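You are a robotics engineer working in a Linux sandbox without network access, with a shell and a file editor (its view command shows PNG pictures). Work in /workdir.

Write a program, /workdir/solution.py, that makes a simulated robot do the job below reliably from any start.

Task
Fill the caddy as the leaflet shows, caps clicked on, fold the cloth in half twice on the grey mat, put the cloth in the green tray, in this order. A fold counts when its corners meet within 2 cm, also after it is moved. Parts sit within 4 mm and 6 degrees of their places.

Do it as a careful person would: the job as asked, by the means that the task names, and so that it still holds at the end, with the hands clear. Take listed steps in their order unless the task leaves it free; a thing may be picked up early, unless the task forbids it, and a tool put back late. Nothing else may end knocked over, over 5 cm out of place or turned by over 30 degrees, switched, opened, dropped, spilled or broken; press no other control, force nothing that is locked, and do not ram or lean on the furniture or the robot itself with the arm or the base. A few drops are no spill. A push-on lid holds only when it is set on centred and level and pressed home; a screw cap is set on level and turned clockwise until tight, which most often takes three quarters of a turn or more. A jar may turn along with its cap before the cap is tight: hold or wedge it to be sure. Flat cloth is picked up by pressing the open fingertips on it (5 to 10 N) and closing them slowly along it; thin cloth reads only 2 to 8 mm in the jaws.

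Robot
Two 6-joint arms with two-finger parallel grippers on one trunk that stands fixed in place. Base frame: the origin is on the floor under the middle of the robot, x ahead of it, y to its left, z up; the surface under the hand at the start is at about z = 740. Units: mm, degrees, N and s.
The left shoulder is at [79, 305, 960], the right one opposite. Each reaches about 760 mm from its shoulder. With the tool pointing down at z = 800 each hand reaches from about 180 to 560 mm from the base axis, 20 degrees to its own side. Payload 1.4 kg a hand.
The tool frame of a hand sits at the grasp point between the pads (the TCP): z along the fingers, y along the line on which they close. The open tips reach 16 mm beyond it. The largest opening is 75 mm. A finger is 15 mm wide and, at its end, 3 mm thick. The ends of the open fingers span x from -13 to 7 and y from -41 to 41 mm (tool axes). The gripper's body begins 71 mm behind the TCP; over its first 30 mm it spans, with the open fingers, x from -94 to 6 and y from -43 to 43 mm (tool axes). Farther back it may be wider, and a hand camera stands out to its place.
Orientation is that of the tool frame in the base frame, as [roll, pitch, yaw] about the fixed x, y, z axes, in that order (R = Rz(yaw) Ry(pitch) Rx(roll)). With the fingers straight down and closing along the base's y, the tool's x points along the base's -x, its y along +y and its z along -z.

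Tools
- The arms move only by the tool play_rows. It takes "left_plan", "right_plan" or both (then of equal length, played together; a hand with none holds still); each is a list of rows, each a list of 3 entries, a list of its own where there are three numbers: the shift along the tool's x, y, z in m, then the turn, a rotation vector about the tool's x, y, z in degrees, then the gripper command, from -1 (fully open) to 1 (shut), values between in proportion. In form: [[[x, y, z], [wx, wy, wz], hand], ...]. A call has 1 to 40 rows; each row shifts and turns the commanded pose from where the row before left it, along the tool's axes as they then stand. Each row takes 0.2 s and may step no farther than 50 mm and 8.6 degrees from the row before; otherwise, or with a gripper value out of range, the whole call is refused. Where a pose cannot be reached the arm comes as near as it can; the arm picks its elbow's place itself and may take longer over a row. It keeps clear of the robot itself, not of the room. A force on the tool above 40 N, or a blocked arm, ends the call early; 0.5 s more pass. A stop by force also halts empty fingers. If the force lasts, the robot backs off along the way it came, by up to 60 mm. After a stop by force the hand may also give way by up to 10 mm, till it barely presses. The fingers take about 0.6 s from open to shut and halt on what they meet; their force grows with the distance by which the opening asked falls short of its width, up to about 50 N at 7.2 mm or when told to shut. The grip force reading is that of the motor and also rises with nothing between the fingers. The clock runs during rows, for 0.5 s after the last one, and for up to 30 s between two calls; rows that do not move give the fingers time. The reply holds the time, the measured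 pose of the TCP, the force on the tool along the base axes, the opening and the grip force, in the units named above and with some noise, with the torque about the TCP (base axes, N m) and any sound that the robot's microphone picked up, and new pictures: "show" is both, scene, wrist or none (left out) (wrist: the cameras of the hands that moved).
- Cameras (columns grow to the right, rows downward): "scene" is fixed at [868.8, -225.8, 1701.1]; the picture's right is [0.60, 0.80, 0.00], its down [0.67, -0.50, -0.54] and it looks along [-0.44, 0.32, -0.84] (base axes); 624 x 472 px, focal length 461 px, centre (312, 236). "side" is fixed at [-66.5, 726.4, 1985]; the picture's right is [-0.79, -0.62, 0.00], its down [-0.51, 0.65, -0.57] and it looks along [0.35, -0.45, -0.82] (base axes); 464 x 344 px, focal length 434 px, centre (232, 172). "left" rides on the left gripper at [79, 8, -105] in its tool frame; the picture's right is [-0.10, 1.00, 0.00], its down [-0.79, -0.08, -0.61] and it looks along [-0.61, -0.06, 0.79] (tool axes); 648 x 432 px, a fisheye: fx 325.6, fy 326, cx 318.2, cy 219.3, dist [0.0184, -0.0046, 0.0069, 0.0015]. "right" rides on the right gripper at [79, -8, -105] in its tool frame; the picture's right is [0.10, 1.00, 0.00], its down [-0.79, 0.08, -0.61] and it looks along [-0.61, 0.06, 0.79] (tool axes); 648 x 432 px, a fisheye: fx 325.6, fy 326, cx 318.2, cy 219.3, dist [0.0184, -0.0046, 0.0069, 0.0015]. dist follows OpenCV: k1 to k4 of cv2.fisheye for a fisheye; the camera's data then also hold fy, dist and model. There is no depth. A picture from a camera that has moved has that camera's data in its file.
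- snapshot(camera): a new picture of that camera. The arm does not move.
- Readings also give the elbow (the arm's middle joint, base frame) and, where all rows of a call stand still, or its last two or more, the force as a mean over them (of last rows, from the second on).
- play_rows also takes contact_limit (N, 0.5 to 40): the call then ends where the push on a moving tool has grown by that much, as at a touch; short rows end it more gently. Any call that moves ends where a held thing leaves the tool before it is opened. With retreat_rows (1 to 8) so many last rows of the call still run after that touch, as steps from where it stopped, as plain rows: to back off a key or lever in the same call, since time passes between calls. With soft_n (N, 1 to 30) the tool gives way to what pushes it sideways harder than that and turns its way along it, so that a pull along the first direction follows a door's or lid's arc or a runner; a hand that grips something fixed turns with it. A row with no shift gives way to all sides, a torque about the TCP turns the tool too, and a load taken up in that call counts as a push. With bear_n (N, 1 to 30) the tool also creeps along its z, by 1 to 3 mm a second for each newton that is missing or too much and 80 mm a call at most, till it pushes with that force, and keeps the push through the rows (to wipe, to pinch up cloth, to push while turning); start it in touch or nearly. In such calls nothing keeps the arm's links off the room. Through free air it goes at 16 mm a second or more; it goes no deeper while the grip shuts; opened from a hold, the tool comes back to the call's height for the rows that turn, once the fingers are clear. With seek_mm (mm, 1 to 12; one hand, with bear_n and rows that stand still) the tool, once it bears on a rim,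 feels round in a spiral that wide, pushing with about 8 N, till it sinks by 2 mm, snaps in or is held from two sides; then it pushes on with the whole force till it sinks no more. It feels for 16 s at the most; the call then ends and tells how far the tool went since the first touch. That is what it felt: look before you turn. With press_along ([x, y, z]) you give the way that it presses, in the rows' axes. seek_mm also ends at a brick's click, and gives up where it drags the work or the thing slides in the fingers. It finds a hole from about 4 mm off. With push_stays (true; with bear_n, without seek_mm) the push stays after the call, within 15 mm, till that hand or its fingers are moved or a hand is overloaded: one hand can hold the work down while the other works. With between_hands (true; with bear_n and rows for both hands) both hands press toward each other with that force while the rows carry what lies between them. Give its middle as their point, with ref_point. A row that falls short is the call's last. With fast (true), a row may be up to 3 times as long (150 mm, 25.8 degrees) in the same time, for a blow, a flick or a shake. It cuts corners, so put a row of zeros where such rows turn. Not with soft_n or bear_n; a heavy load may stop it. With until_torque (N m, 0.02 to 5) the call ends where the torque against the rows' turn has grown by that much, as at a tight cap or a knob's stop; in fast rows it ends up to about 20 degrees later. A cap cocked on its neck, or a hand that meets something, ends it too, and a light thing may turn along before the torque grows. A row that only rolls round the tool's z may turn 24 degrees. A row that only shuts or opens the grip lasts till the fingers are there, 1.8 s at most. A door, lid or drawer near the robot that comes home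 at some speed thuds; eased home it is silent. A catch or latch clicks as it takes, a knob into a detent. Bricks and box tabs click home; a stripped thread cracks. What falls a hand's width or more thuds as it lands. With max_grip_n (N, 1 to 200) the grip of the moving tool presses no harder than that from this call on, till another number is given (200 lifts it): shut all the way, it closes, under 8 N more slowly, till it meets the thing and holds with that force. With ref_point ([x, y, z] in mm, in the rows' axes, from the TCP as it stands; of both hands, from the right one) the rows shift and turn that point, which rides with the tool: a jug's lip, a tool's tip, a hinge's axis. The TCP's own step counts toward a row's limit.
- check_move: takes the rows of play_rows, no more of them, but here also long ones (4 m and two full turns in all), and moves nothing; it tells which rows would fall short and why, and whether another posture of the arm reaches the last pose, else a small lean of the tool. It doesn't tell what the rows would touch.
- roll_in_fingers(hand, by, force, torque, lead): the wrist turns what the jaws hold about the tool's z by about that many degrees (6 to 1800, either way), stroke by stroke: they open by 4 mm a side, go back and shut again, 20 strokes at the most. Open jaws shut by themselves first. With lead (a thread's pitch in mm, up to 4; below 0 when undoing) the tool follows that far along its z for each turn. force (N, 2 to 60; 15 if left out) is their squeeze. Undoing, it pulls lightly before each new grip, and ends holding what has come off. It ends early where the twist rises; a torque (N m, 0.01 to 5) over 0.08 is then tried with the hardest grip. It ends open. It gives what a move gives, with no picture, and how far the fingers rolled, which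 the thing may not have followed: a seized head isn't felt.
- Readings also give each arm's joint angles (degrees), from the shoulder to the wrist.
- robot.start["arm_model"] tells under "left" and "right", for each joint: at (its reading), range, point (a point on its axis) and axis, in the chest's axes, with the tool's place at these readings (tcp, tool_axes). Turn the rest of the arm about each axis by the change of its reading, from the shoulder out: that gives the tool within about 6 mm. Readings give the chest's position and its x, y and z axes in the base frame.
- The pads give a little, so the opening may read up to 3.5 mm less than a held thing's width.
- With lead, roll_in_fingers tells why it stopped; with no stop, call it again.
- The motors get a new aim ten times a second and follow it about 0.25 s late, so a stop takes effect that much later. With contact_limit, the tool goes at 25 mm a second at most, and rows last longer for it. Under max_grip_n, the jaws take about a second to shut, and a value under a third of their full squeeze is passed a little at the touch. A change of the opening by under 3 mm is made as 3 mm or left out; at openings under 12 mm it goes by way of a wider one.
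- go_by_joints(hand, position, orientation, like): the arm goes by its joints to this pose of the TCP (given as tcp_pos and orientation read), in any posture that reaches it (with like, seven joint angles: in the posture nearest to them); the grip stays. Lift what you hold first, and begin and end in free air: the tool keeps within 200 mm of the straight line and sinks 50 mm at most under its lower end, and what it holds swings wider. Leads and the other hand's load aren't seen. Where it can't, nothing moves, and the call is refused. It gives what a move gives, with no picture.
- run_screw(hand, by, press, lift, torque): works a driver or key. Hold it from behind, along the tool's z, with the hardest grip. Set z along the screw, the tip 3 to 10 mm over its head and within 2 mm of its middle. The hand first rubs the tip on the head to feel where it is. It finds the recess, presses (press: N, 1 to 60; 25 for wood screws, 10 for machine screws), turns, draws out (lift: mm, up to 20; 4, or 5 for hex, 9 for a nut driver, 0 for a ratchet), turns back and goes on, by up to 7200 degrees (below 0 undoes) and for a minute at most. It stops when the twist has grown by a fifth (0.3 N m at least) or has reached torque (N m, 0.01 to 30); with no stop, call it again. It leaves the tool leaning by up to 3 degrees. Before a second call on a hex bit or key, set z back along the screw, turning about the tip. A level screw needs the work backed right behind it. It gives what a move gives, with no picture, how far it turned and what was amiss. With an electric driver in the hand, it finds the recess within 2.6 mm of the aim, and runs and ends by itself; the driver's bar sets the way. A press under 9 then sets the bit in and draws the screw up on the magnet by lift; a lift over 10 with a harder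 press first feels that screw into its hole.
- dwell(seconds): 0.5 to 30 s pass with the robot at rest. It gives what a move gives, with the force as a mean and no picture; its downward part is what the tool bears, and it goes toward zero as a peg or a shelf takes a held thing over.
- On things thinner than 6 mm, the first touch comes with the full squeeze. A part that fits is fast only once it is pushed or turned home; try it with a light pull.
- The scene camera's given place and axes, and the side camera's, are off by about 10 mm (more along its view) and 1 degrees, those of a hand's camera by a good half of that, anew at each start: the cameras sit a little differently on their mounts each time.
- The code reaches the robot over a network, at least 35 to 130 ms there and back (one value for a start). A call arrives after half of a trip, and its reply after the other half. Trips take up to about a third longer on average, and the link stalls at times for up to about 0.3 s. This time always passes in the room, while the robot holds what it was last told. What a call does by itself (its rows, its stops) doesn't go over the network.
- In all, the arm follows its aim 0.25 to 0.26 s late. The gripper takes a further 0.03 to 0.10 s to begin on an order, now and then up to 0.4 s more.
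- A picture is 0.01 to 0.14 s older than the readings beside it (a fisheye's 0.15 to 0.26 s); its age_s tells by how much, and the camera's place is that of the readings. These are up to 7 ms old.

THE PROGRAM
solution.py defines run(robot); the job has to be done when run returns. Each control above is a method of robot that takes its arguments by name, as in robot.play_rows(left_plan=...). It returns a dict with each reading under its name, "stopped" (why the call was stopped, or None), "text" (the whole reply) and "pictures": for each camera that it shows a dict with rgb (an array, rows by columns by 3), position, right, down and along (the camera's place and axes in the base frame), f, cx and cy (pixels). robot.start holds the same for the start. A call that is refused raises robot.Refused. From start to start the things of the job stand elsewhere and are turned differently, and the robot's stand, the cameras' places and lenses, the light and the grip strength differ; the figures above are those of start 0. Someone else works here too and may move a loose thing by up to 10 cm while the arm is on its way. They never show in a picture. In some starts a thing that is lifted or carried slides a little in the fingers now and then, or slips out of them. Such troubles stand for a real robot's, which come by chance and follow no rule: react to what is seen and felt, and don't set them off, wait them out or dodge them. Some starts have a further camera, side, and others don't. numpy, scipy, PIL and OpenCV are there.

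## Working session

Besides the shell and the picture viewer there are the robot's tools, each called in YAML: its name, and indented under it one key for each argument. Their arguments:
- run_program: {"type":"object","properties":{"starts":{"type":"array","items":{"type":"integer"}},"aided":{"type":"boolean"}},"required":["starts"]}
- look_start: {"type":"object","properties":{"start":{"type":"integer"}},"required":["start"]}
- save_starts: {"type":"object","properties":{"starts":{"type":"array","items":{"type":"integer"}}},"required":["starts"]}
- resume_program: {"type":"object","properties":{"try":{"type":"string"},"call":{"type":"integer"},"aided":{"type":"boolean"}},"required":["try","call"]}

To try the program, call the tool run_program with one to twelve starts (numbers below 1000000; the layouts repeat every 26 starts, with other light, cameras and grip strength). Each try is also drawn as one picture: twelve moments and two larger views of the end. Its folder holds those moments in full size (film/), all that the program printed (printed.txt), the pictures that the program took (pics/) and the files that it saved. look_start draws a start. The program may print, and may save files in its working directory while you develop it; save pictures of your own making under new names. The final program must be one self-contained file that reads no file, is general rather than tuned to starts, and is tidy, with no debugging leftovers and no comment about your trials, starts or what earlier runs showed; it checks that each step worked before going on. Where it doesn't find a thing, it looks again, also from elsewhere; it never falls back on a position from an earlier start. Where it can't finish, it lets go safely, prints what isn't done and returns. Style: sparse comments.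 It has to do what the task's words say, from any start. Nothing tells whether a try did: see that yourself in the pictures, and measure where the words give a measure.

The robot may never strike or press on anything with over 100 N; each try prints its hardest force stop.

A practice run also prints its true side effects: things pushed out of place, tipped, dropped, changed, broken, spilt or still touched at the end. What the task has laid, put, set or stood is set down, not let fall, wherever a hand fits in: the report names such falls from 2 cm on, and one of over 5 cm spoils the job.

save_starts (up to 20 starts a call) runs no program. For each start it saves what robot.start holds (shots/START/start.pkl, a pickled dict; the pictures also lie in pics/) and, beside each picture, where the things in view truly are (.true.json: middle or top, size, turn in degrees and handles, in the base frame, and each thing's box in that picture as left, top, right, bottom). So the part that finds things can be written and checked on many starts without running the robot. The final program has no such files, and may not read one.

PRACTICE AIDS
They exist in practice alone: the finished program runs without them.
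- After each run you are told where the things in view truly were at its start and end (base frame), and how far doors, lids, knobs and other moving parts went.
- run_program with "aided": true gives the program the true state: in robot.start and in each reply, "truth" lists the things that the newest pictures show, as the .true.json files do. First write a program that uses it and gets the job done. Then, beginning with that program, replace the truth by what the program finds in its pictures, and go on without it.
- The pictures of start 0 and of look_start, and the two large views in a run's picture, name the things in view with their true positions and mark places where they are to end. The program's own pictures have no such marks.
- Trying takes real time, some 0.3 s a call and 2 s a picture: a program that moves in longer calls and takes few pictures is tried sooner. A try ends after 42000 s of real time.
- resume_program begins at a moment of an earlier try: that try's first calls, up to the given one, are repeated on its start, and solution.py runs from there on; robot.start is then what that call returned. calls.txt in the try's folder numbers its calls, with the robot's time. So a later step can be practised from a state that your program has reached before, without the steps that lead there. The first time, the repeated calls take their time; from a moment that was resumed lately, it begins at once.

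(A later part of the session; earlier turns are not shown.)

run_program:
  starts: [111,112,113,114,115,116,117,118,119,120]

```text
start 111: the program ran to its end; ended at 1151 s after 545 calls; force stops 0; side effects: none; picture: runs/179_start111/film.png
truly, at the start (base frame, mm): marker caddy middle [600.0, 240.0, 763.0], turned -34.0 degrees; black marker middle [373.0, 347.0, 755.0], turned -90.0 degrees; blue marker middle [373.0, 435.0, 755.0], turned -90.0 degrees; red marker middle [373.0, 305.0, 755.0], turned -90.0 degrees; green marker middle [373.0, 391.0, 755.0], turned -90.0 degrees; board eraser middle [492.0, 425.0, 755.0], turned 103.0 degrees; board spray bottle middle [419.0, 254.0, 798.0], turned -165.0 degrees; black marker cap middle [304.0, 213.0, 750.0], turned -160.0 degrees; blue marker cap middle [267.0, 444.0, 750.0], turned -97.0 degrees; red marker cap middle [596.0, 382.0, 750.0], turned 16.0 degrees; green marker cap middle [416.0, 181.0, 750.0], turned -50.0 degrees; cloth middle [500.0, -75.0, 744.0], its own corners [[331.0, 61.0, 743.0], [363.0, -243.0, 743.0], [669.0, -206.0, 743.0], [639.0, 81.0, 743.0]], 99% lying open; grey mat top [484.0, -55.0, 742.0], turned -90.0 degrees; tray top [533.0, -362.0, 744.0], turned -83.0 degrees
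truly, at the end (base frame, mm): marker caddy middle [600.0, 240.0, 763.0], turned -34.0 degrees; black marker middle [562.0, 302.0, 810.0], turned -43.0 degrees; blue marker middle [598.0, 277.0, 810.0], turned -50.0 degrees; red marker middle [635.0, 253.0, 810.0], turned -41.0 degrees; green marker middle [671.0, 228.0, 810.0], turned -49.0 degrees; board eraser middle [567.0, 238.0, 761.0], turned -33.0 degrees; board spray bottle middle [638.0, 189.0, 804.0], turned 166.0 degrees; black marker cap middle [562.0, 302.0, 864.0], turned -124.0 degrees; blue marker cap middle [598.0, 277.0, 864.0], turned -103.0 degrees; red marker cap middle [635.0, 253.0, 864.0], turned -151.0 degrees; green marker cap middle [671.0, 228.0, 864.0], turned -150.0 degrees; cloth middle [545.0, -381.0, 749.0], its own corners [[617.0, -453.0, 748.0], [612.0, -452.0, 747.0], [612.0, -453.0, 745.0], [617.0, -452.0, 752.0]], 26% lying open; grey mat top [484.0, -55.0, 742.0], turned -90.0 degrees; tray top [535.0, -362.0, 744.0], turned -93.0 degrees
Done

start 112: the program ran to its end; ended at 1378 s after 670 calls; force stops 0; side effects: none; picture: runs/179_start112/film.png
truly, at the start (base frame, mm): marker caddy middle [509.0, 365.0, 763.0], turned -87.0 degrees; black marker middle [373.0, 447.0, 755.0], turned -90.0 degrees; blue marker middle [373.0, 535.0, 755.0], turned -90.0 degrees; red marker middle [373.0, 405.0, 755.0], turned -90.0 degrees; green marker middle [373.0, 491.0, 755.0], turned -90.0 degrees; board eraser middle [637.0, 502.0, 755.0], turned -116.0 degrees; board spray bottle middle [415.0, 343.0, 798.0], turned -106.0 degrees; black marker cap middle [613.0, 318.0, 750.0], turned 94.0 degrees; blue marker cap middle [420.0, 271.0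, 750.0], turned -88.0 degrees; red marker cap middle [431.0, 579.0, 750.0], turned -26.0 degrees; green marker cap middle [342.0, 284.0, 750.0], turned -119.0 degrees; cloth middle [509.0, 49.0, 744.0], its own corners [[362.0, 208.0, 743.0], [348.0, -97.0, 743.0], [656.0, -105.0, 743.0], [670.0, 183.0, 743.0]], 98% lying open; grey mat top [484.0, 45.0, 742.0], turned -90.0 degrees; tray top [582.0, -289.0, 744.0], turned -89.0 degrees
truly, at the end (base frame, mm): marker caddy middle [509.0, 365.0, 763.0], turned -87.0 degrees; black marker middle [535.0, 433.0, 810.0], turned -121.0 degrees; blue marker middle [539.0, 389.0, 810.0], turned -119.0 degrees; red marker middle [540.0, 346.0, 810.0], turned -128.0 degrees; green marker middle [543.0, 302.0, 810.0], turned -42.0 degrees; board eraser middle [489.0, 393.0, 761.0], turned -87.0 degrees; board spray bottle middle [494.0, 302.0, 804.0], turned 45.0 degrees; black marker cap middle [535.0, 433.0, 864.0], turned 124.0 degrees; blue marker cap middle [539.0, 389.0, 864.0], turned 164.0 degrees; red marker cap middle [540.0, 346.0, 864.0], turned 163.0 degrees; green marker cap middle [543.0, 302.0, 864.0], turned 149.0 degrees; cloth middle [599.0, -298.0, 749.0], its own corners [[670.0, -369.0, 756.0], [668.0, -369.0, 755.0], [672.0, -363.0, 751.0], [669.0, -369.0, 760.0]], 25% lying open; grey mat top [484.0, 45.0, 742.0], turned -90.0 degrees; tray top [582.0, -289.0, 744.0], turned -89.0 degrees
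Done

start 113: the program ran to its end; ended at 1780 s after 784 calls; force stops 0; side effects: none; picture: runs/179_start113/film.png
truly, at the start (base frame, mm): marker caddy middle [582.0, 322.0, 763.0], turned 65.0 degrees; black marker middle [373.0, 397.0, 755.0], turned -90.0 degrees; blue marker middle [373.0, 485.0, 755.0], turned -90.0 degrees; red marker middle [373.0, 355.0, 755.0], turned -90.0 degrees; green marker middle [373.0, 441.0, 755.0], turned -90.0 degrees; board eraser middle [562.0, 470.0, 755.0], turned -5.0 degrees; board spray bottle middle [333.0, 272.0, 798.0], turned -104.0 degrees; black marker cap middle [276.0, 460.0, 750.0], turned 119.0 degrees; blue marker cap middle [436.0, 239.0, 750.0], turned 45.0 degrees; red marker cap middle [266.0, 327.0, 750.0], turned -142.0 degrees; green marker cap middle [263.0, 205.0, 750.0], turned -49.0 degrees; cloth middle [459.0, -14.0, 744.0], its own corners [[303.0, 136.0, 743.0], [307.0, -169.0, 743.0], [615.0, -159.0, 743.0], [611.0, 129.0, 743.0]], 100% lying open; grey mat top [484.0, -5.0, 742.0], turned -90.0 degrees; tray top [659.0, -333.0, 744.0], turned -99.0 degrees
truly, at the end (base frame, mm): marker caddy middle [582.0, 322.0, 763.0], turned 65.0 degrees; black marker middle [525.0, 275.0, 810.0], turned -131.0 degrees; blue marker middle [545.0, 315.0, 810.0], turned -131.0 degrees; red marker middle [565.0, 355.0, 810.0], turned -125.0 degrees; green marker middle [582.0, 395.0, 810.0], turned -110.0 degrees; board eraser middle [588.0, 288.0, 761.0], turned 66.0 degrees; board spray bottle middle [626.0, 368.0, 804.0], turned 44.0 degrees; black marker cap middle [525.0, 275.0, 864.0], turned -179.0 degrees; blue marker cap middle [545.0, 315.0, 864.0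], turned 166.0 degrees; red marker cap middle [565.0, 355.0, 864.0], turned 164.0 degrees; green marker cap middle [582.0, 395.0, 864.0], turned 168.0 degrees; cloth middle [645.0, -343.0, 747.0], its own corners [[716.0, -422.0, 751.0], [711.0, -421.0, 749.0], [710.0, -418.0, 745.0], [717.0, -411.0, 750.0]], 27% lying open; grey mat top [484.0, -5.0, 742.0], turned -90.0 degrees; tray top [648.0, -326.0, 744.0], turned -98.0 degrees
Done

start 114: the program ran to its end; ended at 1321 s after 643 calls; force stops 0; side effects: none; picture: runs/179_start114/film.png
truly, at the start (base frame, mm): marker caddy middle [579.0, 254.0, 763.0], turned -179.0 degrees; black marker middle [373.0, 397.0, 755.0], turned -90.0 degrees; blue marker middle [373.0, 485.0, 755.0], turned -90.0 degrees; red marker middle [373.0, 355.0, 755.0], turned -90.0 degrees; green marker middle [373.0, 441.0, 755.0], turned -90.0 degrees; board eraser middle [529.0, 449.0, 755.0], turned -17.0 degrees; board spray bottle middle [423.0, 208.0, 798.0], turned -63.0 degrees; black marker cap middle [666.0, 360.0, 750.0], turned -51.0 degrees; blue marker cap middle [280.0, 279.0, 750.0], turned -36.0 degrees; red marker cap middle [370.0, 283.0, 750.0], turned -145.0 degrees; green marker cap middle [334.0, 205.0, 750.0], turned -9.0 degrees; cloth middle [518.0, -1.0, 744.0], its own corners [[345.0, 129.0, 743.0], [386.0, -174.0, 743.0], [691.0, -126.0, 741.0], [652.0, 160.0, 743.0]], 99% lying open; grey mat top [484.0, -5.0, 742.0], turned -90.0 degrees; tray top [676.0, -319.0, 744.0], turned -76.0 degrees
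truly, at the end (base frame, mm): marker caddy middle [579.0, 254.0, 763.0], turned -179.0 degrees; black marker middle [645.0, 225.0, 810.0], turned -46.0 degrees; blue marker middle [603.0, 225.0, 810.0], turned -43.0 degrees; red marker middle [558.0, 224.0, 810.0], turned -52.0 degrees; green marker middle [515.0, 223.0, 810.0], turned -134.0 degrees; board eraser middle [605.0, 274.0, 761.0], turned 2.0 degrees; board spray bottle middle [520.0, 275.0, 804.0], turned -148.0 degrees; black marker cap middle [645.0, 225.0, 864.0], turned 75.0 degrees; blue marker cap middle [603.0, 225.0, 864.0], turned 120.0 degrees; red marker cap middle [558.0, 224.0, 864.0], turned -119.0 degrees; green marker cap middle [515.0, 223.0, 864.0], turned 141.0 degrees; cloth middle [665.0, -338.0, 748.0], its own corners [[749.0, -390.0, 752.0], [752.0, -393.0, 752.0], [751.0, -391.0, 745.0], [751.0, -391.0, 756.0]], 27% lying open; grey mat top [484.0, -5.0, 742.0], turned -90.0 degrees; tray top [659.0, -329.0, 744.0], turned -78.0 degrees
Done

start 115: the program ran to its end; ended at 1483 s after 727 calls; force stops 0; side effects: none; picture: runs/179_start115/film.png
truly, at the start (base frame, mm): marker caddy middle [539.0, 300.0, 763.0], turned -90.0 degrees; black marker middle [373.0, 397.0, 755.0], turned -90.0 degrees; blue marker middle [373.0, 485.0, 755.0], turned -90.0 degrees; red marker middle [373.0, 355.0, 755.0], turned -90.0 degrees; green marker middle [373.0, 441.0, 755.0], turned -90.0 degrees; board eraser middle [629.0, 298.0, 755.0], turned -92.0 degrees; board spray bottle middle [408.0, 210.0, 798.0], turned -75.0 degrees; black marker cap middle [654.0, 428.0, 750.0], turned -149.0 degrees; blue marker cap middle [272.0, 336.0, 750.0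], turned 53.0 degrees; red marker cap middle [321.0, 265.0, 750.0], turned 180.0 degrees; green marker cap middle [325.0, 205.0, 750.0], turned -41.0 degrees; cloth middle [458.0, 2.0, 744.0], its own corners [[303.0, 154.0, 743.0], [305.0, -152.0, 743.0], [613.0, -145.0, 743.0], [612.0, 144.0, 743.0]], 100% lying open; grey mat top [484.0, -5.0, 742.0], turned -90.0 degrees; tray top [663.0, -322.0, 744.0], turned -97.0 degrees
truly, at the end (base frame, mm): marker caddy middle [506.0, 300.0, 763.0], turned -90.0 degrees; black marker middle [536.0, 366.0, 810.0], turned -134.0 degrees; blue marker middle [535.0, 322.0, 810.0], turned -67.0 degrees; red marker middle [536.0, 278.0, 810.0], turned -105.0 degrees; green marker middle [536.0, 234.0, 810.0], turned -45.0 degrees; board eraser middle [485.0, 328.0, 761.0], turned 89.0 degrees; board spray bottle middle [484.0, 239.0, 804.0], turned -166.0 degrees; black marker cap middle [536.0, 366.0, 864.0], turned 120.0 degrees; blue marker cap middle [535.0, 322.0, 864.0], turned 165.0 degrees; red marker cap middle [536.0, 278.0, 864.0], turned 163.0 degrees; green marker cap middle [536.0, 234.0, 864.0], turned 139.0 degrees; cloth middle [666.0, -337.0, 748.0], its own corners [[731.0, -414.0, 758.0], [730.0, -416.0, 750.0], [730.0, -412.0, 745.0], [733.0, -412.0, 759.0]], 26% lying open; grey mat top [484.0, -5.0, 742.0], turned -90.0 degrees; tray top [658.0, -326.0, 744.0], turned -97.0 degrees
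Done

start 116: the program ran to its end; ended at 1388 s after 683 calls; force stops 0; side effects: none; picture: runs/179_start116/film.png
truly, at the start (base frame, mm): marker caddy middle [571.0, 362.0, 763.0], turned -6.0 degrees; black marker middle [423.0, 497.0, 755.0], turned -90.0 degrees; blue marker middle [423.0, 585.0, 755.0], turned -90.0 degrees; red marker middle [423.0, 455.0, 755.0], turned -90.0 degrees; green marker middle [423.0, 541.0, 755.0], turned -90.0 degrees; board eraser middle [563.0, 501.0, 755.0], turned -7.0 degrees; board spray bottle middle [325.0, 233.0, 798.0], turned 72.0 degrees; black marker cap middle [327.0, 352.0, 750.0], turned 163.0 degrees; blue marker cap middle [429.0, 307.0, 750.0], turned -158.0 degrees; red marker cap middle [325.0, 452.0, 750.0], turned -124.0 degrees; green marker cap middle [723.0, 469.0, 750.0], turned -174.0 degrees; cloth middle [534.0, 95.0, 744.0], its own corners [[363.0, 227.0, 743.0], [400.0, -76.0, 743.0], [705.0, -32.0, 743.0], [670.0, 253.0, 743.0]], 99% lying open; grey mat top [534.0, 95.0, 742.0], turned -90.0 degrees; tray top [695.0, -223.0, 744.0], turned -107.0 degrees
truly, at the end (base frame, mm): marker caddy middle [593.0, 346.0, 763.0], turned -7.0 degrees; black marker middle [531.0, 383.0, 810.0], turned -142.0 degrees; blue marker middle [576.0, 378.0, 810.0], turned -142.0 degrees; red marker middle [618.0, 373.0, 810.0], turned -131.0 degrees; green marker middle [663.0, 368.0, 810.0], turned -123.0 degrees; board eraser middle [563.0, 329.0, 761.0], turned -6.0 degrees; board spray bottle middle [651.0, 317.0, 804.0], turned -163.0 degrees; black marker cap middle [531.0, 383.0, 864.0], turned 138.0 degrees; blue marker cap middle [576.0, 378.0, 864.0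], turned -119.0 degrees; red marker cap middle [618.0, 373.0, 864.0], turned -107.0 degrees; green marker cap middle [663.0, 368.0, 864.0], turned 76.0 degrees; cloth middle [673.0, -241.0, 748.0], its own corners [[722.0, -327.0, 763.0], [722.0, -329.0, 762.0], [716.0, -328.0, 756.0], [724.0, -324.0, 764.0]], 27% lying open; grey mat top [534.0, 95.0, 742.0], turned -90.0 degrees; tray top [672.0, -227.0, 744.0], turned -107.0 degrees
Done

start 117: the program ran to its end; ended at 1093 s after 492 calls; force stops 0; side effects: none; picture: runs/179_start117/film.png
truly, at the start (base frame, mm): marker caddy middle [539.0, 350.0, 763.0], turned -90.0 degrees; black marker middle [373.0, 447.0, 755.0], turned -90.0 degrees; blue marker middle [373.0, 535.0, 755.0], turned -90.0 degrees; red marker middle [373.0, 405.0, 755.0], turned -90.0 degrees; green marker middle [373.0, 491.0, 755.0], turned -90.0 degrees; board eraser middle [590.0, 506.0, 755.0], turned 178.0 degrees; board spray bottle middle [324.0, 269.0, 798.0], turned -22.0 degrees; black marker cap middle [297.0, 352.0, 750.0], turned -135.0 degrees; blue marker cap middle [408.0, 255.0, 750.0], turned 131.0 degrees; red marker cap middle [680.0, 458.0, 750.0], turned -103.0 degrees; green marker cap middle [641.0, 355.0, 750.0], turned -53.0 degrees; cloth middle [471.0, 13.0, 744.0], its own corners [[302.0, 149.0, 743.0], [333.0, -155.0, 743.0], [639.0, -118.0, 743.0], [610.0, 169.0, 743.0]], 99% lying open; grey mat top [484.0, 45.0, 742.0], turned -90.0 degrees; tray top [588.0, -255.0, 744.0], turned -91.0 degrees
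truly, at the end (base frame, mm): marker caddy middle [539.0, 350.0, 763.0], turned -90.0 degrees; black marker middle [570.0, 415.0, 810.0], turned -117.0 degrees; blue marker middle [570.0, 373.0, 810.0], turned -116.0 degrees; red marker middle [569.0, 328.0, 810.0], turned -64.0 degrees; green marker middle [570.0, 284.0, 810.0], turned -48.0 degrees; board eraser middle [520.0, 379.0, 761.0], turned -90.0 degrees; board spray bottle middle [537.0, 187.0, 761.0], turned -44.0 degrees; black marker cap middle [570.0, 415.0, 864.0], turned 135.0 degrees; blue marker cap middle [570.0, 373.0, 864.0], turned 146.0 degrees; red marker cap middle [569.0, 328.0, 864.0], turned -178.0 degrees; green marker cap middle [570.0, 284.0, 864.0], turned -155.0 degrees; cloth middle [471.0, 13.0, 744.0], its own corners [[302.0, 149.0, 743.0], [333.0, -155.0, 743.0], [639.0, -118.0, 743.0], [610.0, 169.0, 743.0]], 99% lying open; grey mat top [484.0, 45.0, 742.0], turned -90.0 degrees; tray top [588.0, -255.0, 744.0], turned -91.0 degrees
Stopped, as the bottle is not in its place. Not done: filling the caddy, the first fold, the second fold, putting the cloth into the tray

start 118: the program ran to its end; ended at 1245 s after 621 calls; force stops 0; side effects: none; picture: runs/179_start118/film.png
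truly, at the start (base frame, mm): marker caddy middle [522.0, 297.0, 763.0], turned -86.0 degrees; black marker middle [373.0, 347.0, 755.0], turned -90.0 degrees; blue marker middle [373.0, 435.0, 755.0], turned -90.0 degrees; red marker middle [373.0, 305.0, 755.0], turned -90.0 degrees; green marker middle [373.0, 391.0, 755.0], turned -90.0 degrees; board eraser middle [652.0, 215.0, 755.0], turned -85.0 degrees; board spray bottle middle [535.0, 440.0, 798.0], turned 80.0 degrees; black marker cap middle [367.0, 246.0, 750.0], turned -37.0 degrees; blue marker cap middle [290.0, 194.0, 750.0], turned 41.0 degrees; red marker cap middle [377.0, 160.0, 750.0], turned 153.0 degrees; green marker cap middle [428.0, 218.0, 750.0], turned -153.0 degrees; cloth middle [520.0, -78.0, 744.0], its own corners [[362.0, 70.0, 743.0], [370.0, -235.0, 743.0], [678.0, -221.0, 743.0], [671.0, 67.0, 743.0]], 99% lying open; grey mat top [484.0, -55.0, 742.0], turned -90.0 degrees; tray top [715.0, -398.0, 744.0], turned -92.0 degrees
truly, at the end (base frame, mm): marker caddy middle [522.0, 297.0, 763.0], turned -86.0 degrees; black marker middle [547.0, 366.0, 810.0], turned -123.0 degrees; blue marker middle [551.0, 321.0, 810.0], turned -59.0 degrees; red marker middle [553.0, 277.0, 810.0], turned -134.0 degrees; green marker middle [557.0, 233.0, 810.0], turned -42.0 degrees; board eraser middle [500.0, 324.0, 761.0], turned 93.0 degrees; board spray bottle middle [504.0, 236.0, 804.0], turned 68.0 degrees; black marker cap middle [547.0, 366.0, 864.0], turned 153.0 degrees; blue marker cap middle [551.0, 321.0, 864.0], turned 157.0 degrees; red marker cap middle [553.0, 277.0, 864.0], turned -134.0 degrees; green marker cap middle [557.0, 233.0, 864.0], turned -112.0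 degrees; cloth middle [697.0, -407.0, 748.0], its own corners [[771.0, -480.0, 750.0], [768.0, -480.0, 748.0], [768.0, -476.0, 745.0], [771.0, -478.0, 751.0]], 27% lying open; grey mat top [484.0, -55.0, 742.0], turned -90.0 degrees; tray top [690.0, -391.0, 744.0], turned -92.0 degrees
Done

start 119: the program ran to its end; ended at 1326 s after 650 calls; force stops 0; side effects: none; picture: runs/179_start119/film.png
truly, at the start (base frame, mm): marker caddy middle [584.0, 212.0, 764.0], turned 44.0 degrees; black marker middle [373.0, 347.0, 755.0], turned -90.0 degrees; blue marker middle [373.0, 435.0, 755.0], turned -90.0 degrees; red marker middle [373.0, 305.0, 755.0], turned -90.0 degrees; green marker middle [373.0, 391.0, 755.0], turned -90.0 degrees; board eraser middle [639.0, 396.0, 755.0], turned -171.0 degrees; board spray bottle middle [513.0, 364.0, 798.0], turned -111.0 degrees; black marker cap middle [440.0, 250.0, 750.0], turned 77.0 degrees; blue marker cap middle [390.0, 174.0, 750.0], turned -156.0 degrees; red marker cap middle [291.0, 245.0, 750.0], turned 103.0 degrees; green marker cap middle [272.0, 350.0, 750.0], turned 65.0 degrees; cloth middle [450.0, -87.0, 744.0], its own corners [[284.0, 52.0, 743.0], [309.0, -252.0, 743.0], [616.0, -221.0, 743.0], [592.0, 67.0, 743.0]], 99% lying open; grey mat top [484.0, -55.0, 742.0], turned -90.0 degrees; tray top [641.0, -386.0, 744.0], turned -89.0 degrees
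truly, at the end (base frame, mm): marker caddy middle [584.0, 212.0, 764.0], turned 44.0 degrees; black marker middle [514.0, 188.0, 811.0], turned -83.0 degrees; blue marker middle [547.0, 218.0, 811.0], turned -40.0 degrees; red marker middle [579.0, 249.0, 811.0], turned -127.0 degrees; green marker middle [610.0, 280.0, 810.0], turned -42.0 degrees; board eraser middle [578.0, 179.0, 763.0], turned -135.0 degrees; board spray bottle middle [642.0, 239.0, 805.0], turned -61.0 degrees; black marker cap middle [514.0, 188.0, 866.0], turned -167.0 degrees; blue marker cap middle [547.0, 219.0, 865.0], turned 114.0 degrees; red marker cap middle [579.0, 249.0, 865.0], turned 155.0 degrees; green marker cap middle [610.0, 281.0, 865.0], turned 165.0 degrees; cloth middle [640.0, -401.0, 750.0], its own corners [[722.0, -461.0, 745.0], [707.0, -465.0, 753.0], [713.0, -460.0, 754.0], [715.0, -463.0, 764.0]], 26% lying open; grey mat top [484.0, -55.0, 742.0], turned -90.0 degrees; tray top [634.0, -387.0, 744.0], turned -90.0 degrees
Done

start 120: the program ran to its end; ended at 1222 s after 615 calls; force stops 0; side effects: none; picture: runs/179_start120/film.png
truly, at the start (base frame, mm): marker caddy middle [461.0, 209.0, 763.0], turned -90.0 degrees; black marker middle [323.0, 297.0, 755.0], turned -90.0 degrees; blue marker middle [323.0, 385.0, 755.0], turned -90.0 degrees; red marker middle [323.0, 255.0, 755.0], turned -90.0 degrees; green marker middle [323.0, 341.0, 755.0], turned -90.0 degrees; board eraser middle [592.0, 278.0, 755.0], turned 123.0 degrees; board spray bottle middle [276.0, 198.0, 798.0], turned 2.0 degrees; black marker cap middle [455.0, 365.0, 750.0], turned 0.0 degrees; blue marker cap middle [239.0, 141.0, 750.0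], turned 23.0 degrees; red marker cap middle [629.0, 163.0, 750.0], turned -41.0 degrees; green marker cap middle [311.0, 132.0, 750.0], turned -89.0 degrees; cloth middle [464.0, -108.0, 744.0], its own corners [[281.0, 8.0, 743.0], [346.0, -291.0, 743.0], [646.0, -219.0, 741.0], [585.0, 63.0, 743.0]], 99% lying open; grey mat top [434.0, -105.0, 742.0], turned -90.0 degrees; tray top [643.0, -401.0, 744.0], turned -77.0 degrees
truly, at the end (base frame, mm): marker caddy middle [461.0, 209.0, 763.0], turned -90.0 degrees; black marker middle [491.0, 275.0, 810.0], turned -123.0 degrees; blue marker middle [492.0, 230.0, 810.0], turned -139.0 degrees; red marker middle [491.0, 187.0, 810.0], turned -150.0 degrees; green marker middle [491.0, 143.0, 810.0], turned -146.0 degrees; board eraser middle [441.0, 237.0, 761.0], turned 89.0 degrees; board spray bottle middle [440.0, 147.0, 804.0], turned 149.0 degrees; black marker cap middle [491.0, 275.0, 864.0], turned 130.0 degrees; blue marker cap middle [492.0, 230.0, 864.0], turned 156.0 degrees; red marker cap middle [491.0, 187.0, 864.0], turned -171.0 degrees; green marker cap middle [491.0, 143.0, 864.0], turned -161.0 degrees; cloth middle [636.0, -420.0, 749.0], its own corners [[735.0, -465.0, 745.0], [719.0, -475.0, 751.0], [714.0, -468.0, 745.0], [726.0, -469.0, 754.0]], 28% lying open; grey mat top [434.0, -105.0, 742.0], turned -90.0 degrees; tray top [626.0, -410.0, 744.0], turned -79.0 degrees
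Done
```

```bash
cd /workdir && cp solution.py dev/fallback179.txt; cat src/i_plan.py; sed -n 1,120p src/f_things.py
```

```text
PAD = np.array([.75, 0, 9])
HOPELESS = 100.
SPINS = Pose(np.zeros(3), rot(2, np.arange(0, 360, 10)))
HALF_TURNS = Pose(np.zeros(3), rot(2, np.array([0, 180])))
CORNERS = np.array([[-5.5, 0, 16, 0], [7, 0, 16, 0], [-62, 0, -38, 0], [-88, 0, -49, 0], [79, 0, -105, 18]])


def stack(poses):
    return Pose([pose.p for pose in poses], [pose.R for pose in poses])


class Holds:
    """Poses of a thing in the tool's frame, with the width between the jaws and how poor each hold is."""

    def __init__(self, pose, width, cost):
        self.pose, self.width, self.cost = pose, np.array(width, float), np.array(cost, float)

    def __getitem__(self, index):
        return Holds(self.pose[index], self.width[index], self.cost[index])

    def across(self):
        return np.abs(self.pose.R[..., 1, 2]) < .5


def holds_on(shape, stations, ends=(), rolls=(0,)):
    """Holds across a thing at stations (x, y, z, width, cost), and by its two ends."""
    rows = [(*station, depth, roll, swing) for station in stations for depth in (7, 10, 13) for roll in rolls for swing in range(0, 360, 6)]
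    rows += [(*station, depth, 90, swing) for station in ends for depth in (9, 13) for swing in (0, 3, 7)]
    rows = np.array(rows, float)
    width, cost, depth, roll, swing = rows[:, 3:].T
    R = rot(1, swing) @ rot(0, roll)
    pose = Pose(PAD + np.outer(depth - PAD[2], UP) - (R @ rows[:, :3, None])[..., 0], R)
    body = hand_balls('left', OPEN)
    free = gap(shape.solids, carry_balls(pose.inv(), body[body[:, 3] > 0])) > 8
    return Holds(pose, width, cost + np.interp(depth, [7, 10, 13], [0, 1, 5]))[free]


HOLDS = {MARKER: holds_on(MARKER, [(0, 0, 46, 18, 1), (0, 0, 60, 18, 0), (0, 0, 96, 17.3, 2), (0, 0, 105, 14, 4)]),
         CAP: holds_on(CAP, [(0, 0, 11, 20, 2), (0, 0, 20, 20, 0), (0, 0, 29, 20, .5)], [(0, 0, 20, 39.5, 1)]),
         BOTTLE: holds_on(BOTTLE, [(0, 0, 48, 36.5, 0), (0, 0, 66, 36.5, 0), (0, 0, 95, 22, 5)]),
         ERASER: holds_on(ERASER, [(x, 0, 22, 44.5, abs(x) / 20) for x in (-45, -30, -15, 0, 15, 30, 45)]),
         CADDY: holds_on(CADDY, [(x, 30, 36, 40, abs(x) / 20) for x in (-44, 0, 44)], rolls=(0, 180))}
RESTS = {MARKER: [lying(-64, 0, 9, 0)], CAP: [lying(-20, 0, 10, 0)] * 2 + [Pose()], BOTTLE: [Pose()], ERASER: [Pose()]}
SKEWS = {CAP: [(yaw, 0) for yaw in (-15, 15, -28, 28)], MARKER: [(-12, 0), (12, 0)], BOTTLE: [], CADDY: [(0, -10), (0, 10), (0, -18), (0, 18)],
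         ERASER: [(yaw, lean) for yaw in (0, -15, 15) for lean in (0, -10, 10, -18, 18)][1:]}


class Seat:
    """Where a thing belongs: poses relative to a base, how poor each is, and how deep the thing is sunk."""

    def __init__(self, base, places, depth, costs=0.):
        self.base, self.places, self.depth, self.costs = base, stack(places), depth, costs

    def frame(self):
        return self.base.pose if self.base else Pose()

    def poses(self):
        return self.frame() * self.places

    def mouth(self):
        return self.poses().p[0, 2] + self.depth


class Stance:
    """Where a hand takes or leaves a thing, and the way by which the empty hand comes or goes."""

    def __init__(self, arm, holds, opening, tool, way):
        self.arm, self.hold, self.width, self.opening, self.tool, self.way = arm, holds.pose, float(holds.width), opening, tool, way


class Options:
    """The costs of an arm having a thing at each of some poses, for each of some holds.

    A skew (yaw, lean) sets the jaws at a slant; they straighten the thing as they close."""

    def __init__(self, arm, shape, poses, holds, solids, spare, lift, skew=(0, 0)):
        self.arm, self.holds, self.skew = arm, holds, np.hypot(*skew)
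        self.spare = spare + self.skew / 2
        twins = {ERASER: HALF_TURNS, CADDY: HALF_TURNS[:1]}.get(shape, SPINS)
        pads = (poses[:, None] * twins[None] * (holds.pose.inv() * Pose(PAD))[:, None, None])[...]
        slant = rot(2, skew[0]) @ turn(skew[1] * poses.R[:, :, 0])
        self.tools = Pose(pads.p - .2 * abs(skew[1]) * UP, slant[:, None] @ pads.R) * Pose(-PAD)
        low = carry_balls(self.tools, CORNERS)
        index = np.nonzero((self.tools.R[..., 2, 2] < .1) & ((low[..., 2] - low[..., 3]).min(-1) > TABLE - 2))
        cost, tools = np.full(self.tools.R.shape[:3], np.inf), self.tools[index]
        balls = carry_balls(poses, shape.balls)
        above = (balls[..., 2] + balls[..., 3]).max(-1)[index[1]] - tools.p[:, 2]
        rise = UP - tools.R[..., 1] * tools.R[:, 2:, 1]
        ways = np.where(above[:, None] < 25, (above[:, None] + 42) * unit(rise), (50 + 35 * tools.R[:, 2:, 2] ** 2) * -tools.R[..., 2])
        reach = np.min([arm.slack(arm.joints(tools.shifted(shift))) for shift in (0, lift * UP, ways)], 0)
        clear = np.where(reach > 1.5, 14., -1)
        for shift in (0 * ways, ways / 2, 0 * ways + lift * UP, ways, ways / 4, 0 * ways + lift / 2 * UP):
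            for width in np.unique(holds.width):
                left = np.nonzero((clear > 1.5) & (holds.width[index[0]] == width))[0]
                for part in np.array_split(left, len(left) // 1500 + 1):
                    balls = arm.balls(np.nan_to_num(arm.joints(tools[part].shifted(shift[part]))), width + self.spare)
                    balls[..., 3] += 4 * (balls[..., 3] > 0)
                    clear[part] = np.minimum(clear[part], gap(solids, balls, 14.))
        if self.skew:
            room = lambda poses: gap(solids[2:], carry_balls(poses, shape.balls), 1.)
            clear[room(tools * holds.pose[index[0]]) < 2 * min(room(poses).min(), -1)] = -1
        cost[index] = np.where(clear > 1.5, 30 / np.maximum(clear, 1) + 40 / (np.clip(reach, 0, 25) + 2), np.inf)
        self.ways = np.zeros(cost.shape + (3,))
        self.ways[index] = ways
        self.cost, self.spin = cost.min(2) + self.skew / 2, cost.argmin(2)

    def stance(self, hold, pose):
        index = hold, pose, self.spin[hold, pose]
        return Stance(self.arm, self.holds[hold], self.holds.width[hold] + self.spare, self.tools[index], self.ways[index])


class Planner(Survey):
    """Chooses how to take hold of things and where to put them down."""

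    def surroundings(self, arm, skip):
        """What a hand must keep off at close quarters; the fingertips may graze the table."""
        return [box(-2000, 2000, -2000, 2000, 0, TABLE - 4), box(-MAT_HALF, MAT_HALF, -MAT_HALF, MAT_HALF, -50, -4).at(self.mat)
                ] + self.obstacles(arm, skip)[1:]

    def options(self, arm, thing, poses, holds, spare=13, lift=35, skew=(0, 0)):
        return Options(arm, thing.shape, poses, holds, self.surroundings(arm, [thing]), spare, lift, skew)

    def takes(self, thing):
        """Ways to take a thing where it is; slanted ones only where square ones are poor."""
        holds, poses, spare = HOLDS[thing.shape], stack([thing.pose]), 7 if thing.base else 13
        found = [self.options(arm, thing, poses, holds, spare) for arm in self.arms]
        if min((options.cost[:, 0] + holds.cost).min() for options in found) > 15:
            found += [self.options(arm, thing, poses, holds, spare, skew=skew) for arm in self.arms for skew in SKEWS[thing.shape]]
        return [options for options in found if np.isfinite(options.cost).any()]

    def leaves(self, arm, thing, seat, holds):
        options = self.options(arm, thing, seat.poses(), holds, 5, max(seat.depth + 10, 30))
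        options.cost = np.where(holds.across()[:, None] | (seat.base is None), options.cost + seat.costs, np.inf)
        return options

    def clearings(self, thing, seat):
        """Places on the bare table to put a thing down, with the cost of bringing it to its seat from there."""
        draw = lambda low, high: self.chance.uniform(low, high, 1500)
        rests = RESTS[thing.shape]
        kinds = np.arange(1500) % len(rests)
        poses = self.mat * Pose(np.c_[draw(-190, 120), draw(MAT_HALF + 25, 490), draw(-2, -2)], rot(2, draw(0, 360))) * stack(rests)[kinds]
        balls = carry_balls(poses, thing.shape.balls)
        edge = carry_balls(self.mat.inv() * poses, thing.shape.balls)
        room = gap(self.fixtures[1:] + self.scenery([thing]), balls, 40.)
        room[((edge[..., 1] - edge[..., 3]).min(1) < MAT_HALF + 8) | (edge[..., 0].min(1) < -200)] = 0
        best = np.concatenate([np.argsort(-room * (kinds == k), kind='stable')[:36 // len(rests)] for k in range(len(rests))])
        poses, onward, holds = poses[best], np.full(36, np.inf), HOLDS[thing.shape]
        for arm in self.arms:
            cost = self.leaves(arm, thing, seat, holds).cost.min(1) + holds.cost + 6 * (arm is self.right)
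            few = self.some(cost)
            onward = np.r_[[onward], self.options(arm, thing, poses, holds[few]).cost + cost[few, None]].min(0)
        return Seat(None, list(poses), 0, np.where(room[best] > 10, onward, np.inf))

    def some(self, cost, count=50):
        return np.argsort(cost + self.chance.uniform(0, 5, len(cost)))[:min(np.isfinite(cost).sum(), count)]

    def choose(self, thing, takes, seat):
        """The cost and stance of the best take from which the thing can go straight to the seat."""
        best, holds = (np.inf, None), HOLDS[thing.shape]
        jams = thing.shape is ERASER and seat.base is not None
        for arm in self.arms:
            mine = [options for options in takes if options.arm is arm]
            if mine:
                first = np.array([options.cost[:, 0] + jams * options.skew for options in mine]) + holds.cost + 6 * (arm is self.right)
                first += self.chance.uniform(0, 8 * thing.failures, first.shape)
                few = self.some(first.min(0), 50 if len(seat.places.p) > 30 else 400)
                cost = first.min(0)[few] + self.leaves(arm, thing, seat, holds[few]).cost.min(1)
                if cost.min() < best[0]:
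                    hold = few[cost.argmin()]
                    best = cost.min(), mine[first[:, hold].argmin()].stance(hold, 0)
        return best

    def plan(self, thing, seat):
        """How to take a thing, and where to bring it: to its seat, or to where it can be taken better."""
        takes = self.takes(thing)
        cost, stance = self.choose(thing, takes, seat)
        if cost > 32 - 6 * thing.failures and takes and thing.shape in RESTS:
            clearing = self.clearings(thing, seat)
            detour = self.choose(thing, takes, clearing)
            if detour[0] < cost:
                (cost, stance), seat = detour, clearing
        self.plan_cost = cost  # dev
        if stance is None:
            raise Stuck(f'no hand can bring the {thing.name} to its place')
        return stance, seat

    def seat(self, thing):
        if thing.shape is MARKER:
            return Seat(self.caddy, [Pose(HOLES[thing.colour] - HOLE_DEPTH * UP)], HOLE_DEPTH)
        if thing.shape is CAP:
            return Seat(self.markers[INKS.index(thing.colour)], [Pose(CAP_SEAT * UP)], MARKER_LENGTH - CAP_SEAT)
        if thing.shape is BOTTLE:
            return Seat(self.caddy, [Pose(RING)], DECK - FLOOR)
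        leans, heights = np.array([(lean, height) for lean in (0, 6, 11, 16, 22) for height in (0, 4, 8)]).T
        return Seat(self.caddy, [Pose(POCKET + (height + 22 * np.sin(np.radians(lean))) * UP, rot(0, lean))
                                 for lean, height in zip(leans, heights)], DECK - FLOOR, leans / 6 + heights / 4)
INKS = ('black', 'blue', 'red', 'green')
HUES = {'red': (1, 11), 'orange': (24, 9), 'yellow': (46, 9), 'green': (137, 25), 'blue': (226, 7.5), 'cloth': (214, 14)}
HOLES = {ink: np.array([-66. + 44 * k, 30., 46.]) for k, ink in enumerate(INKS)}
FLOOR, DECK, HOLE_DEPTH = 4., 20., 40.
POCKET, RING = np.array([-27., -20., FLOOR]), np.array([61., -20., FLOOR])
MARKER_LENGTH, CAP_LENGTH, CAP_SEAT = 128., 40., 100.
BLOOM = .5
RACK_BARS = (16, 27), (75, 88)


def painted(outline):
    """Edges that show from wherever they can be seen."""
    return np.concatenate([outline, outline[:, 2:], -outline[:, 2:]], 1)


def creases(points, tangent, one, other):
    """Edges that show only as the silhouette between two faces."""
    return np.stack(np.broadcast_arrays(points, tangent, one + other, one, other), -2).reshape(-1, 5, 3)


def lathe(profile, ends):
    """Edges of a coloured piece of revolution; each end is 'free' or borders on 'white'."""
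    out, step = rot(2, np.arange(48) * 7.5)[..., 0], rot(2, 3.75)
    z, r = np.array(profile, float).T
    sides = [unit(out * (z[k + 1] - z[k]) - UP * (r[k + 1] - r[k])) for k in range(len(z) - 1)]
    edges = []
    for k, side in enumerate(sides):
        a, b = out * r[k] + UP * z[k], out * r[k + 1] + UP * z[k + 1]
        n = int((z[k + 1] - z[k]) / 2)
        edges += [creases(a + (b - a) * (i + .5) / n, unit(b - a), side @ step, side @ step.T) for i in range(n)]
    for k, sign in ((0, -1), (-1, 1)):
        points, tangent, away = (out * r[k] + UP * z[k])[::2], np.cross(UP, out)[::2], sign * UP
        if ends[k] == 'free':
            edges.append(creases(points, tangent, sides[k][::2], away))
        elif ends[k] == 'white':
            edges.append(painted(np.stack(np.broadcast_arrays(points, tangent, away), 1)))
    return np.concatenate(edges)


def brick(x, y, z0, z1, radius=0.):
    """Edges of a box, rounded by a radius."""
    x, y, z0, z1 = x - radius, y - radius, z0 + radius, z1 - radius
    lines = [(*np.moveaxis(rim(rectangle(-x, x, -y, y, z), 4), 1, 0), face) for z, face in ((z0, -UP), (z1, UP))]
    lines += [(np.linspace([a * x, b * y, z0 + 2], [a * x, b * y, z1 - 2], 6), UP, *np.diag([a, b, 0.])[:2]) for a, b in product((1, -1), (1, -1))]
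    facet = lambda points, tangent, one, other: creases(points + radius * unit(one + other), tangent, one, other)
    return np.concatenate([facet(points, tangent, unit(k * one + (3 - k) * other), unit((k + 1) * one + (2 - k) * other))
                           for points, tangent, one, other in lines for k in range(3)])


def beads(z0, z1, radius):
    return np.array([[0, 0, z, radius] for z in np.linspace(z0 + radius, z1 - radius, int((z1 - z0) / radius))])


class Shape:
    def __init__(self, edges, solids, balls, contrast='dullness'):
        self.edges, self.solids, self.balls, self.contrast = edges, solids, balls, contrast
        self.middle = (balls[:, :3].min(0) + balls[:, :3].max(0)) / 2

    def bottom(self, pose):
        return min(solid.at(pose).bottom() for solid in self.solids)

    def outline(self, eye):
        sight = eye - self.edges[:, 0]
        return self.edges[np.sum(sight * self.edges[:, 3], 1) * np.sum(sight * self.edges[:, 4], 1) < 0, :3]


MARKER = Shape(np.r_[lathe([(0, 8.5), (21.5, 8.5)], ('free', 'white')), lathe([(79.5, 8.6), (99, 8.6)], ('white', None)),
                     lathe([(102, 7), (110, 7), (121, 3)], (None, None))],
               [rod(0, 100, 8.5), rod(100, 113, 7), rod(113, MARKER_LENGTH, 4)], np.r_[beads(0, 112, 9), beads(110, MARKER_LENGTH, 5)])
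CAP = Shape(lathe([(.4, 10), (CAP_LENGTH - .4, 10)], ('free', 'free')), [rod(.4, CAP_LENGTH - .4, 10)], beads(0, CAP_LENGTH, 10))
BOTTLE = Shape(lathe([(0, 18.25), (76, 18.25), (87, 10.3)], ('free', None)), [rod(0, 82, 18.25), rod(82, 102, 11), rod(102, 117, 7)],
               np.r_[beads(0, 90, 18.25), beads(88, 117, 10)])
ERASER = Shape(brick(55, 22.4, 3.2, 30, 3), [box(-54.5, 54.5, -22.2, 22.2, 0, 30)],
               np.array([[x, y, 15.5, 15.5] for x in np.linspace(-42, 42, 6) for y in (-9, 9)]), 'pallor')
CADDY = Shape(painted(np.concatenate([rim(circle(*hole, 9.5, 16), 9) for hole in HOLES.values()] + [
    rim(rectangle(-90, 90, 10, 50, 46), 5, -1), rim(circle(*RING[:2], DECK, 20.3), 9), rim(rectangle(-84, 30, -44.5, 4.5, DECK), 5),
    rim(rectangle(-90, 90, -50, 40, DECK), 5, -1)])),
    [box(-90, 90, 10, 50, 0, 46), box(-90, 90, -50, 10, 0, DECK)],
    np.array([[x, y, 20., 20.] for x in np.linspace(-75, 75, 7) for y in (-34, 0, 34)]))
TRAY = Shape(brick(101, 101, 0, 30), [box(97, 102, -102, 102, 0, 30).at(flat(0, 0, 0, yaw)) for yaw in (0, 90, 180, 270)], np.array([[0, 0, 15., 15.]]))


class Thing:
    def __init__(self, name, shape, colour=None):
        self.name, self.shape, self.colour = name, shape, colour
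        self.pose = self.base = None
        self.clicked, self.failures = False, 0

    def middle(self):
        return (self.pose * Pose(self.shape.middle)).p

    def solids(self):
        return [solid.at(self.pose) for solid in self.shape.solids] if self.pose else []


def hidden(points, eye, solids, margin):
    rays = points[:, None] + unit(eye - points)[:, None] * np.arange(2., 150, 3)[:, None]
    return gap(solids, np.dstack([rays, np.zeros(rays.shape[:2])]), 3.) < margin


def fit(shape, pose, views, spread, reaches=(8, 4, 2), others=(), frame=Pose(), about=None, alike=()):
    """Moves a shape onto its edges in the views; returns its pose and the share of its outline that was found, -1 if none is in sight.

    Edges are left out where other solids hide them, or where solids of a like colour stand behind them."""
    x, spread, about = np.zeros(7), np.r_[spread, BLOOM], pose.p if about is None else about
    moved = lambda x: Pose(about + x[:3], turn(x[3:6])) * pose.shifted(-about)
    reaches, spare = list(reaches), 3
    while reaches:
        reach, terms, expected = reaches[0], [], 0
        for view in views:
            where = frame * moved(x)
            eye = where.inv().carry(view.pose.p[None])[0]
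            outline = shape.outline(eye)
            outline = outline[view.sees(where.carry(outline[:, 0])) & ~hidden(outline[:, 0], eye, shape.solids, -.7)]
            points = where.carry(outline[:, 0])
            outline = outline[~hidden(points, view.pose.p, others, 2) & ~hidden(points, 2 * points - view.pose.p, alike, 2)]
            if len(outline):
                uv, normal, strength = view.edges(placed(outline, where), reach, shape.contrast)
                good = strength > .025
                terms.append((view, outline[good, 0], uv[good], normal[good], np.minimum(strength[good] / .12, 1)))
```

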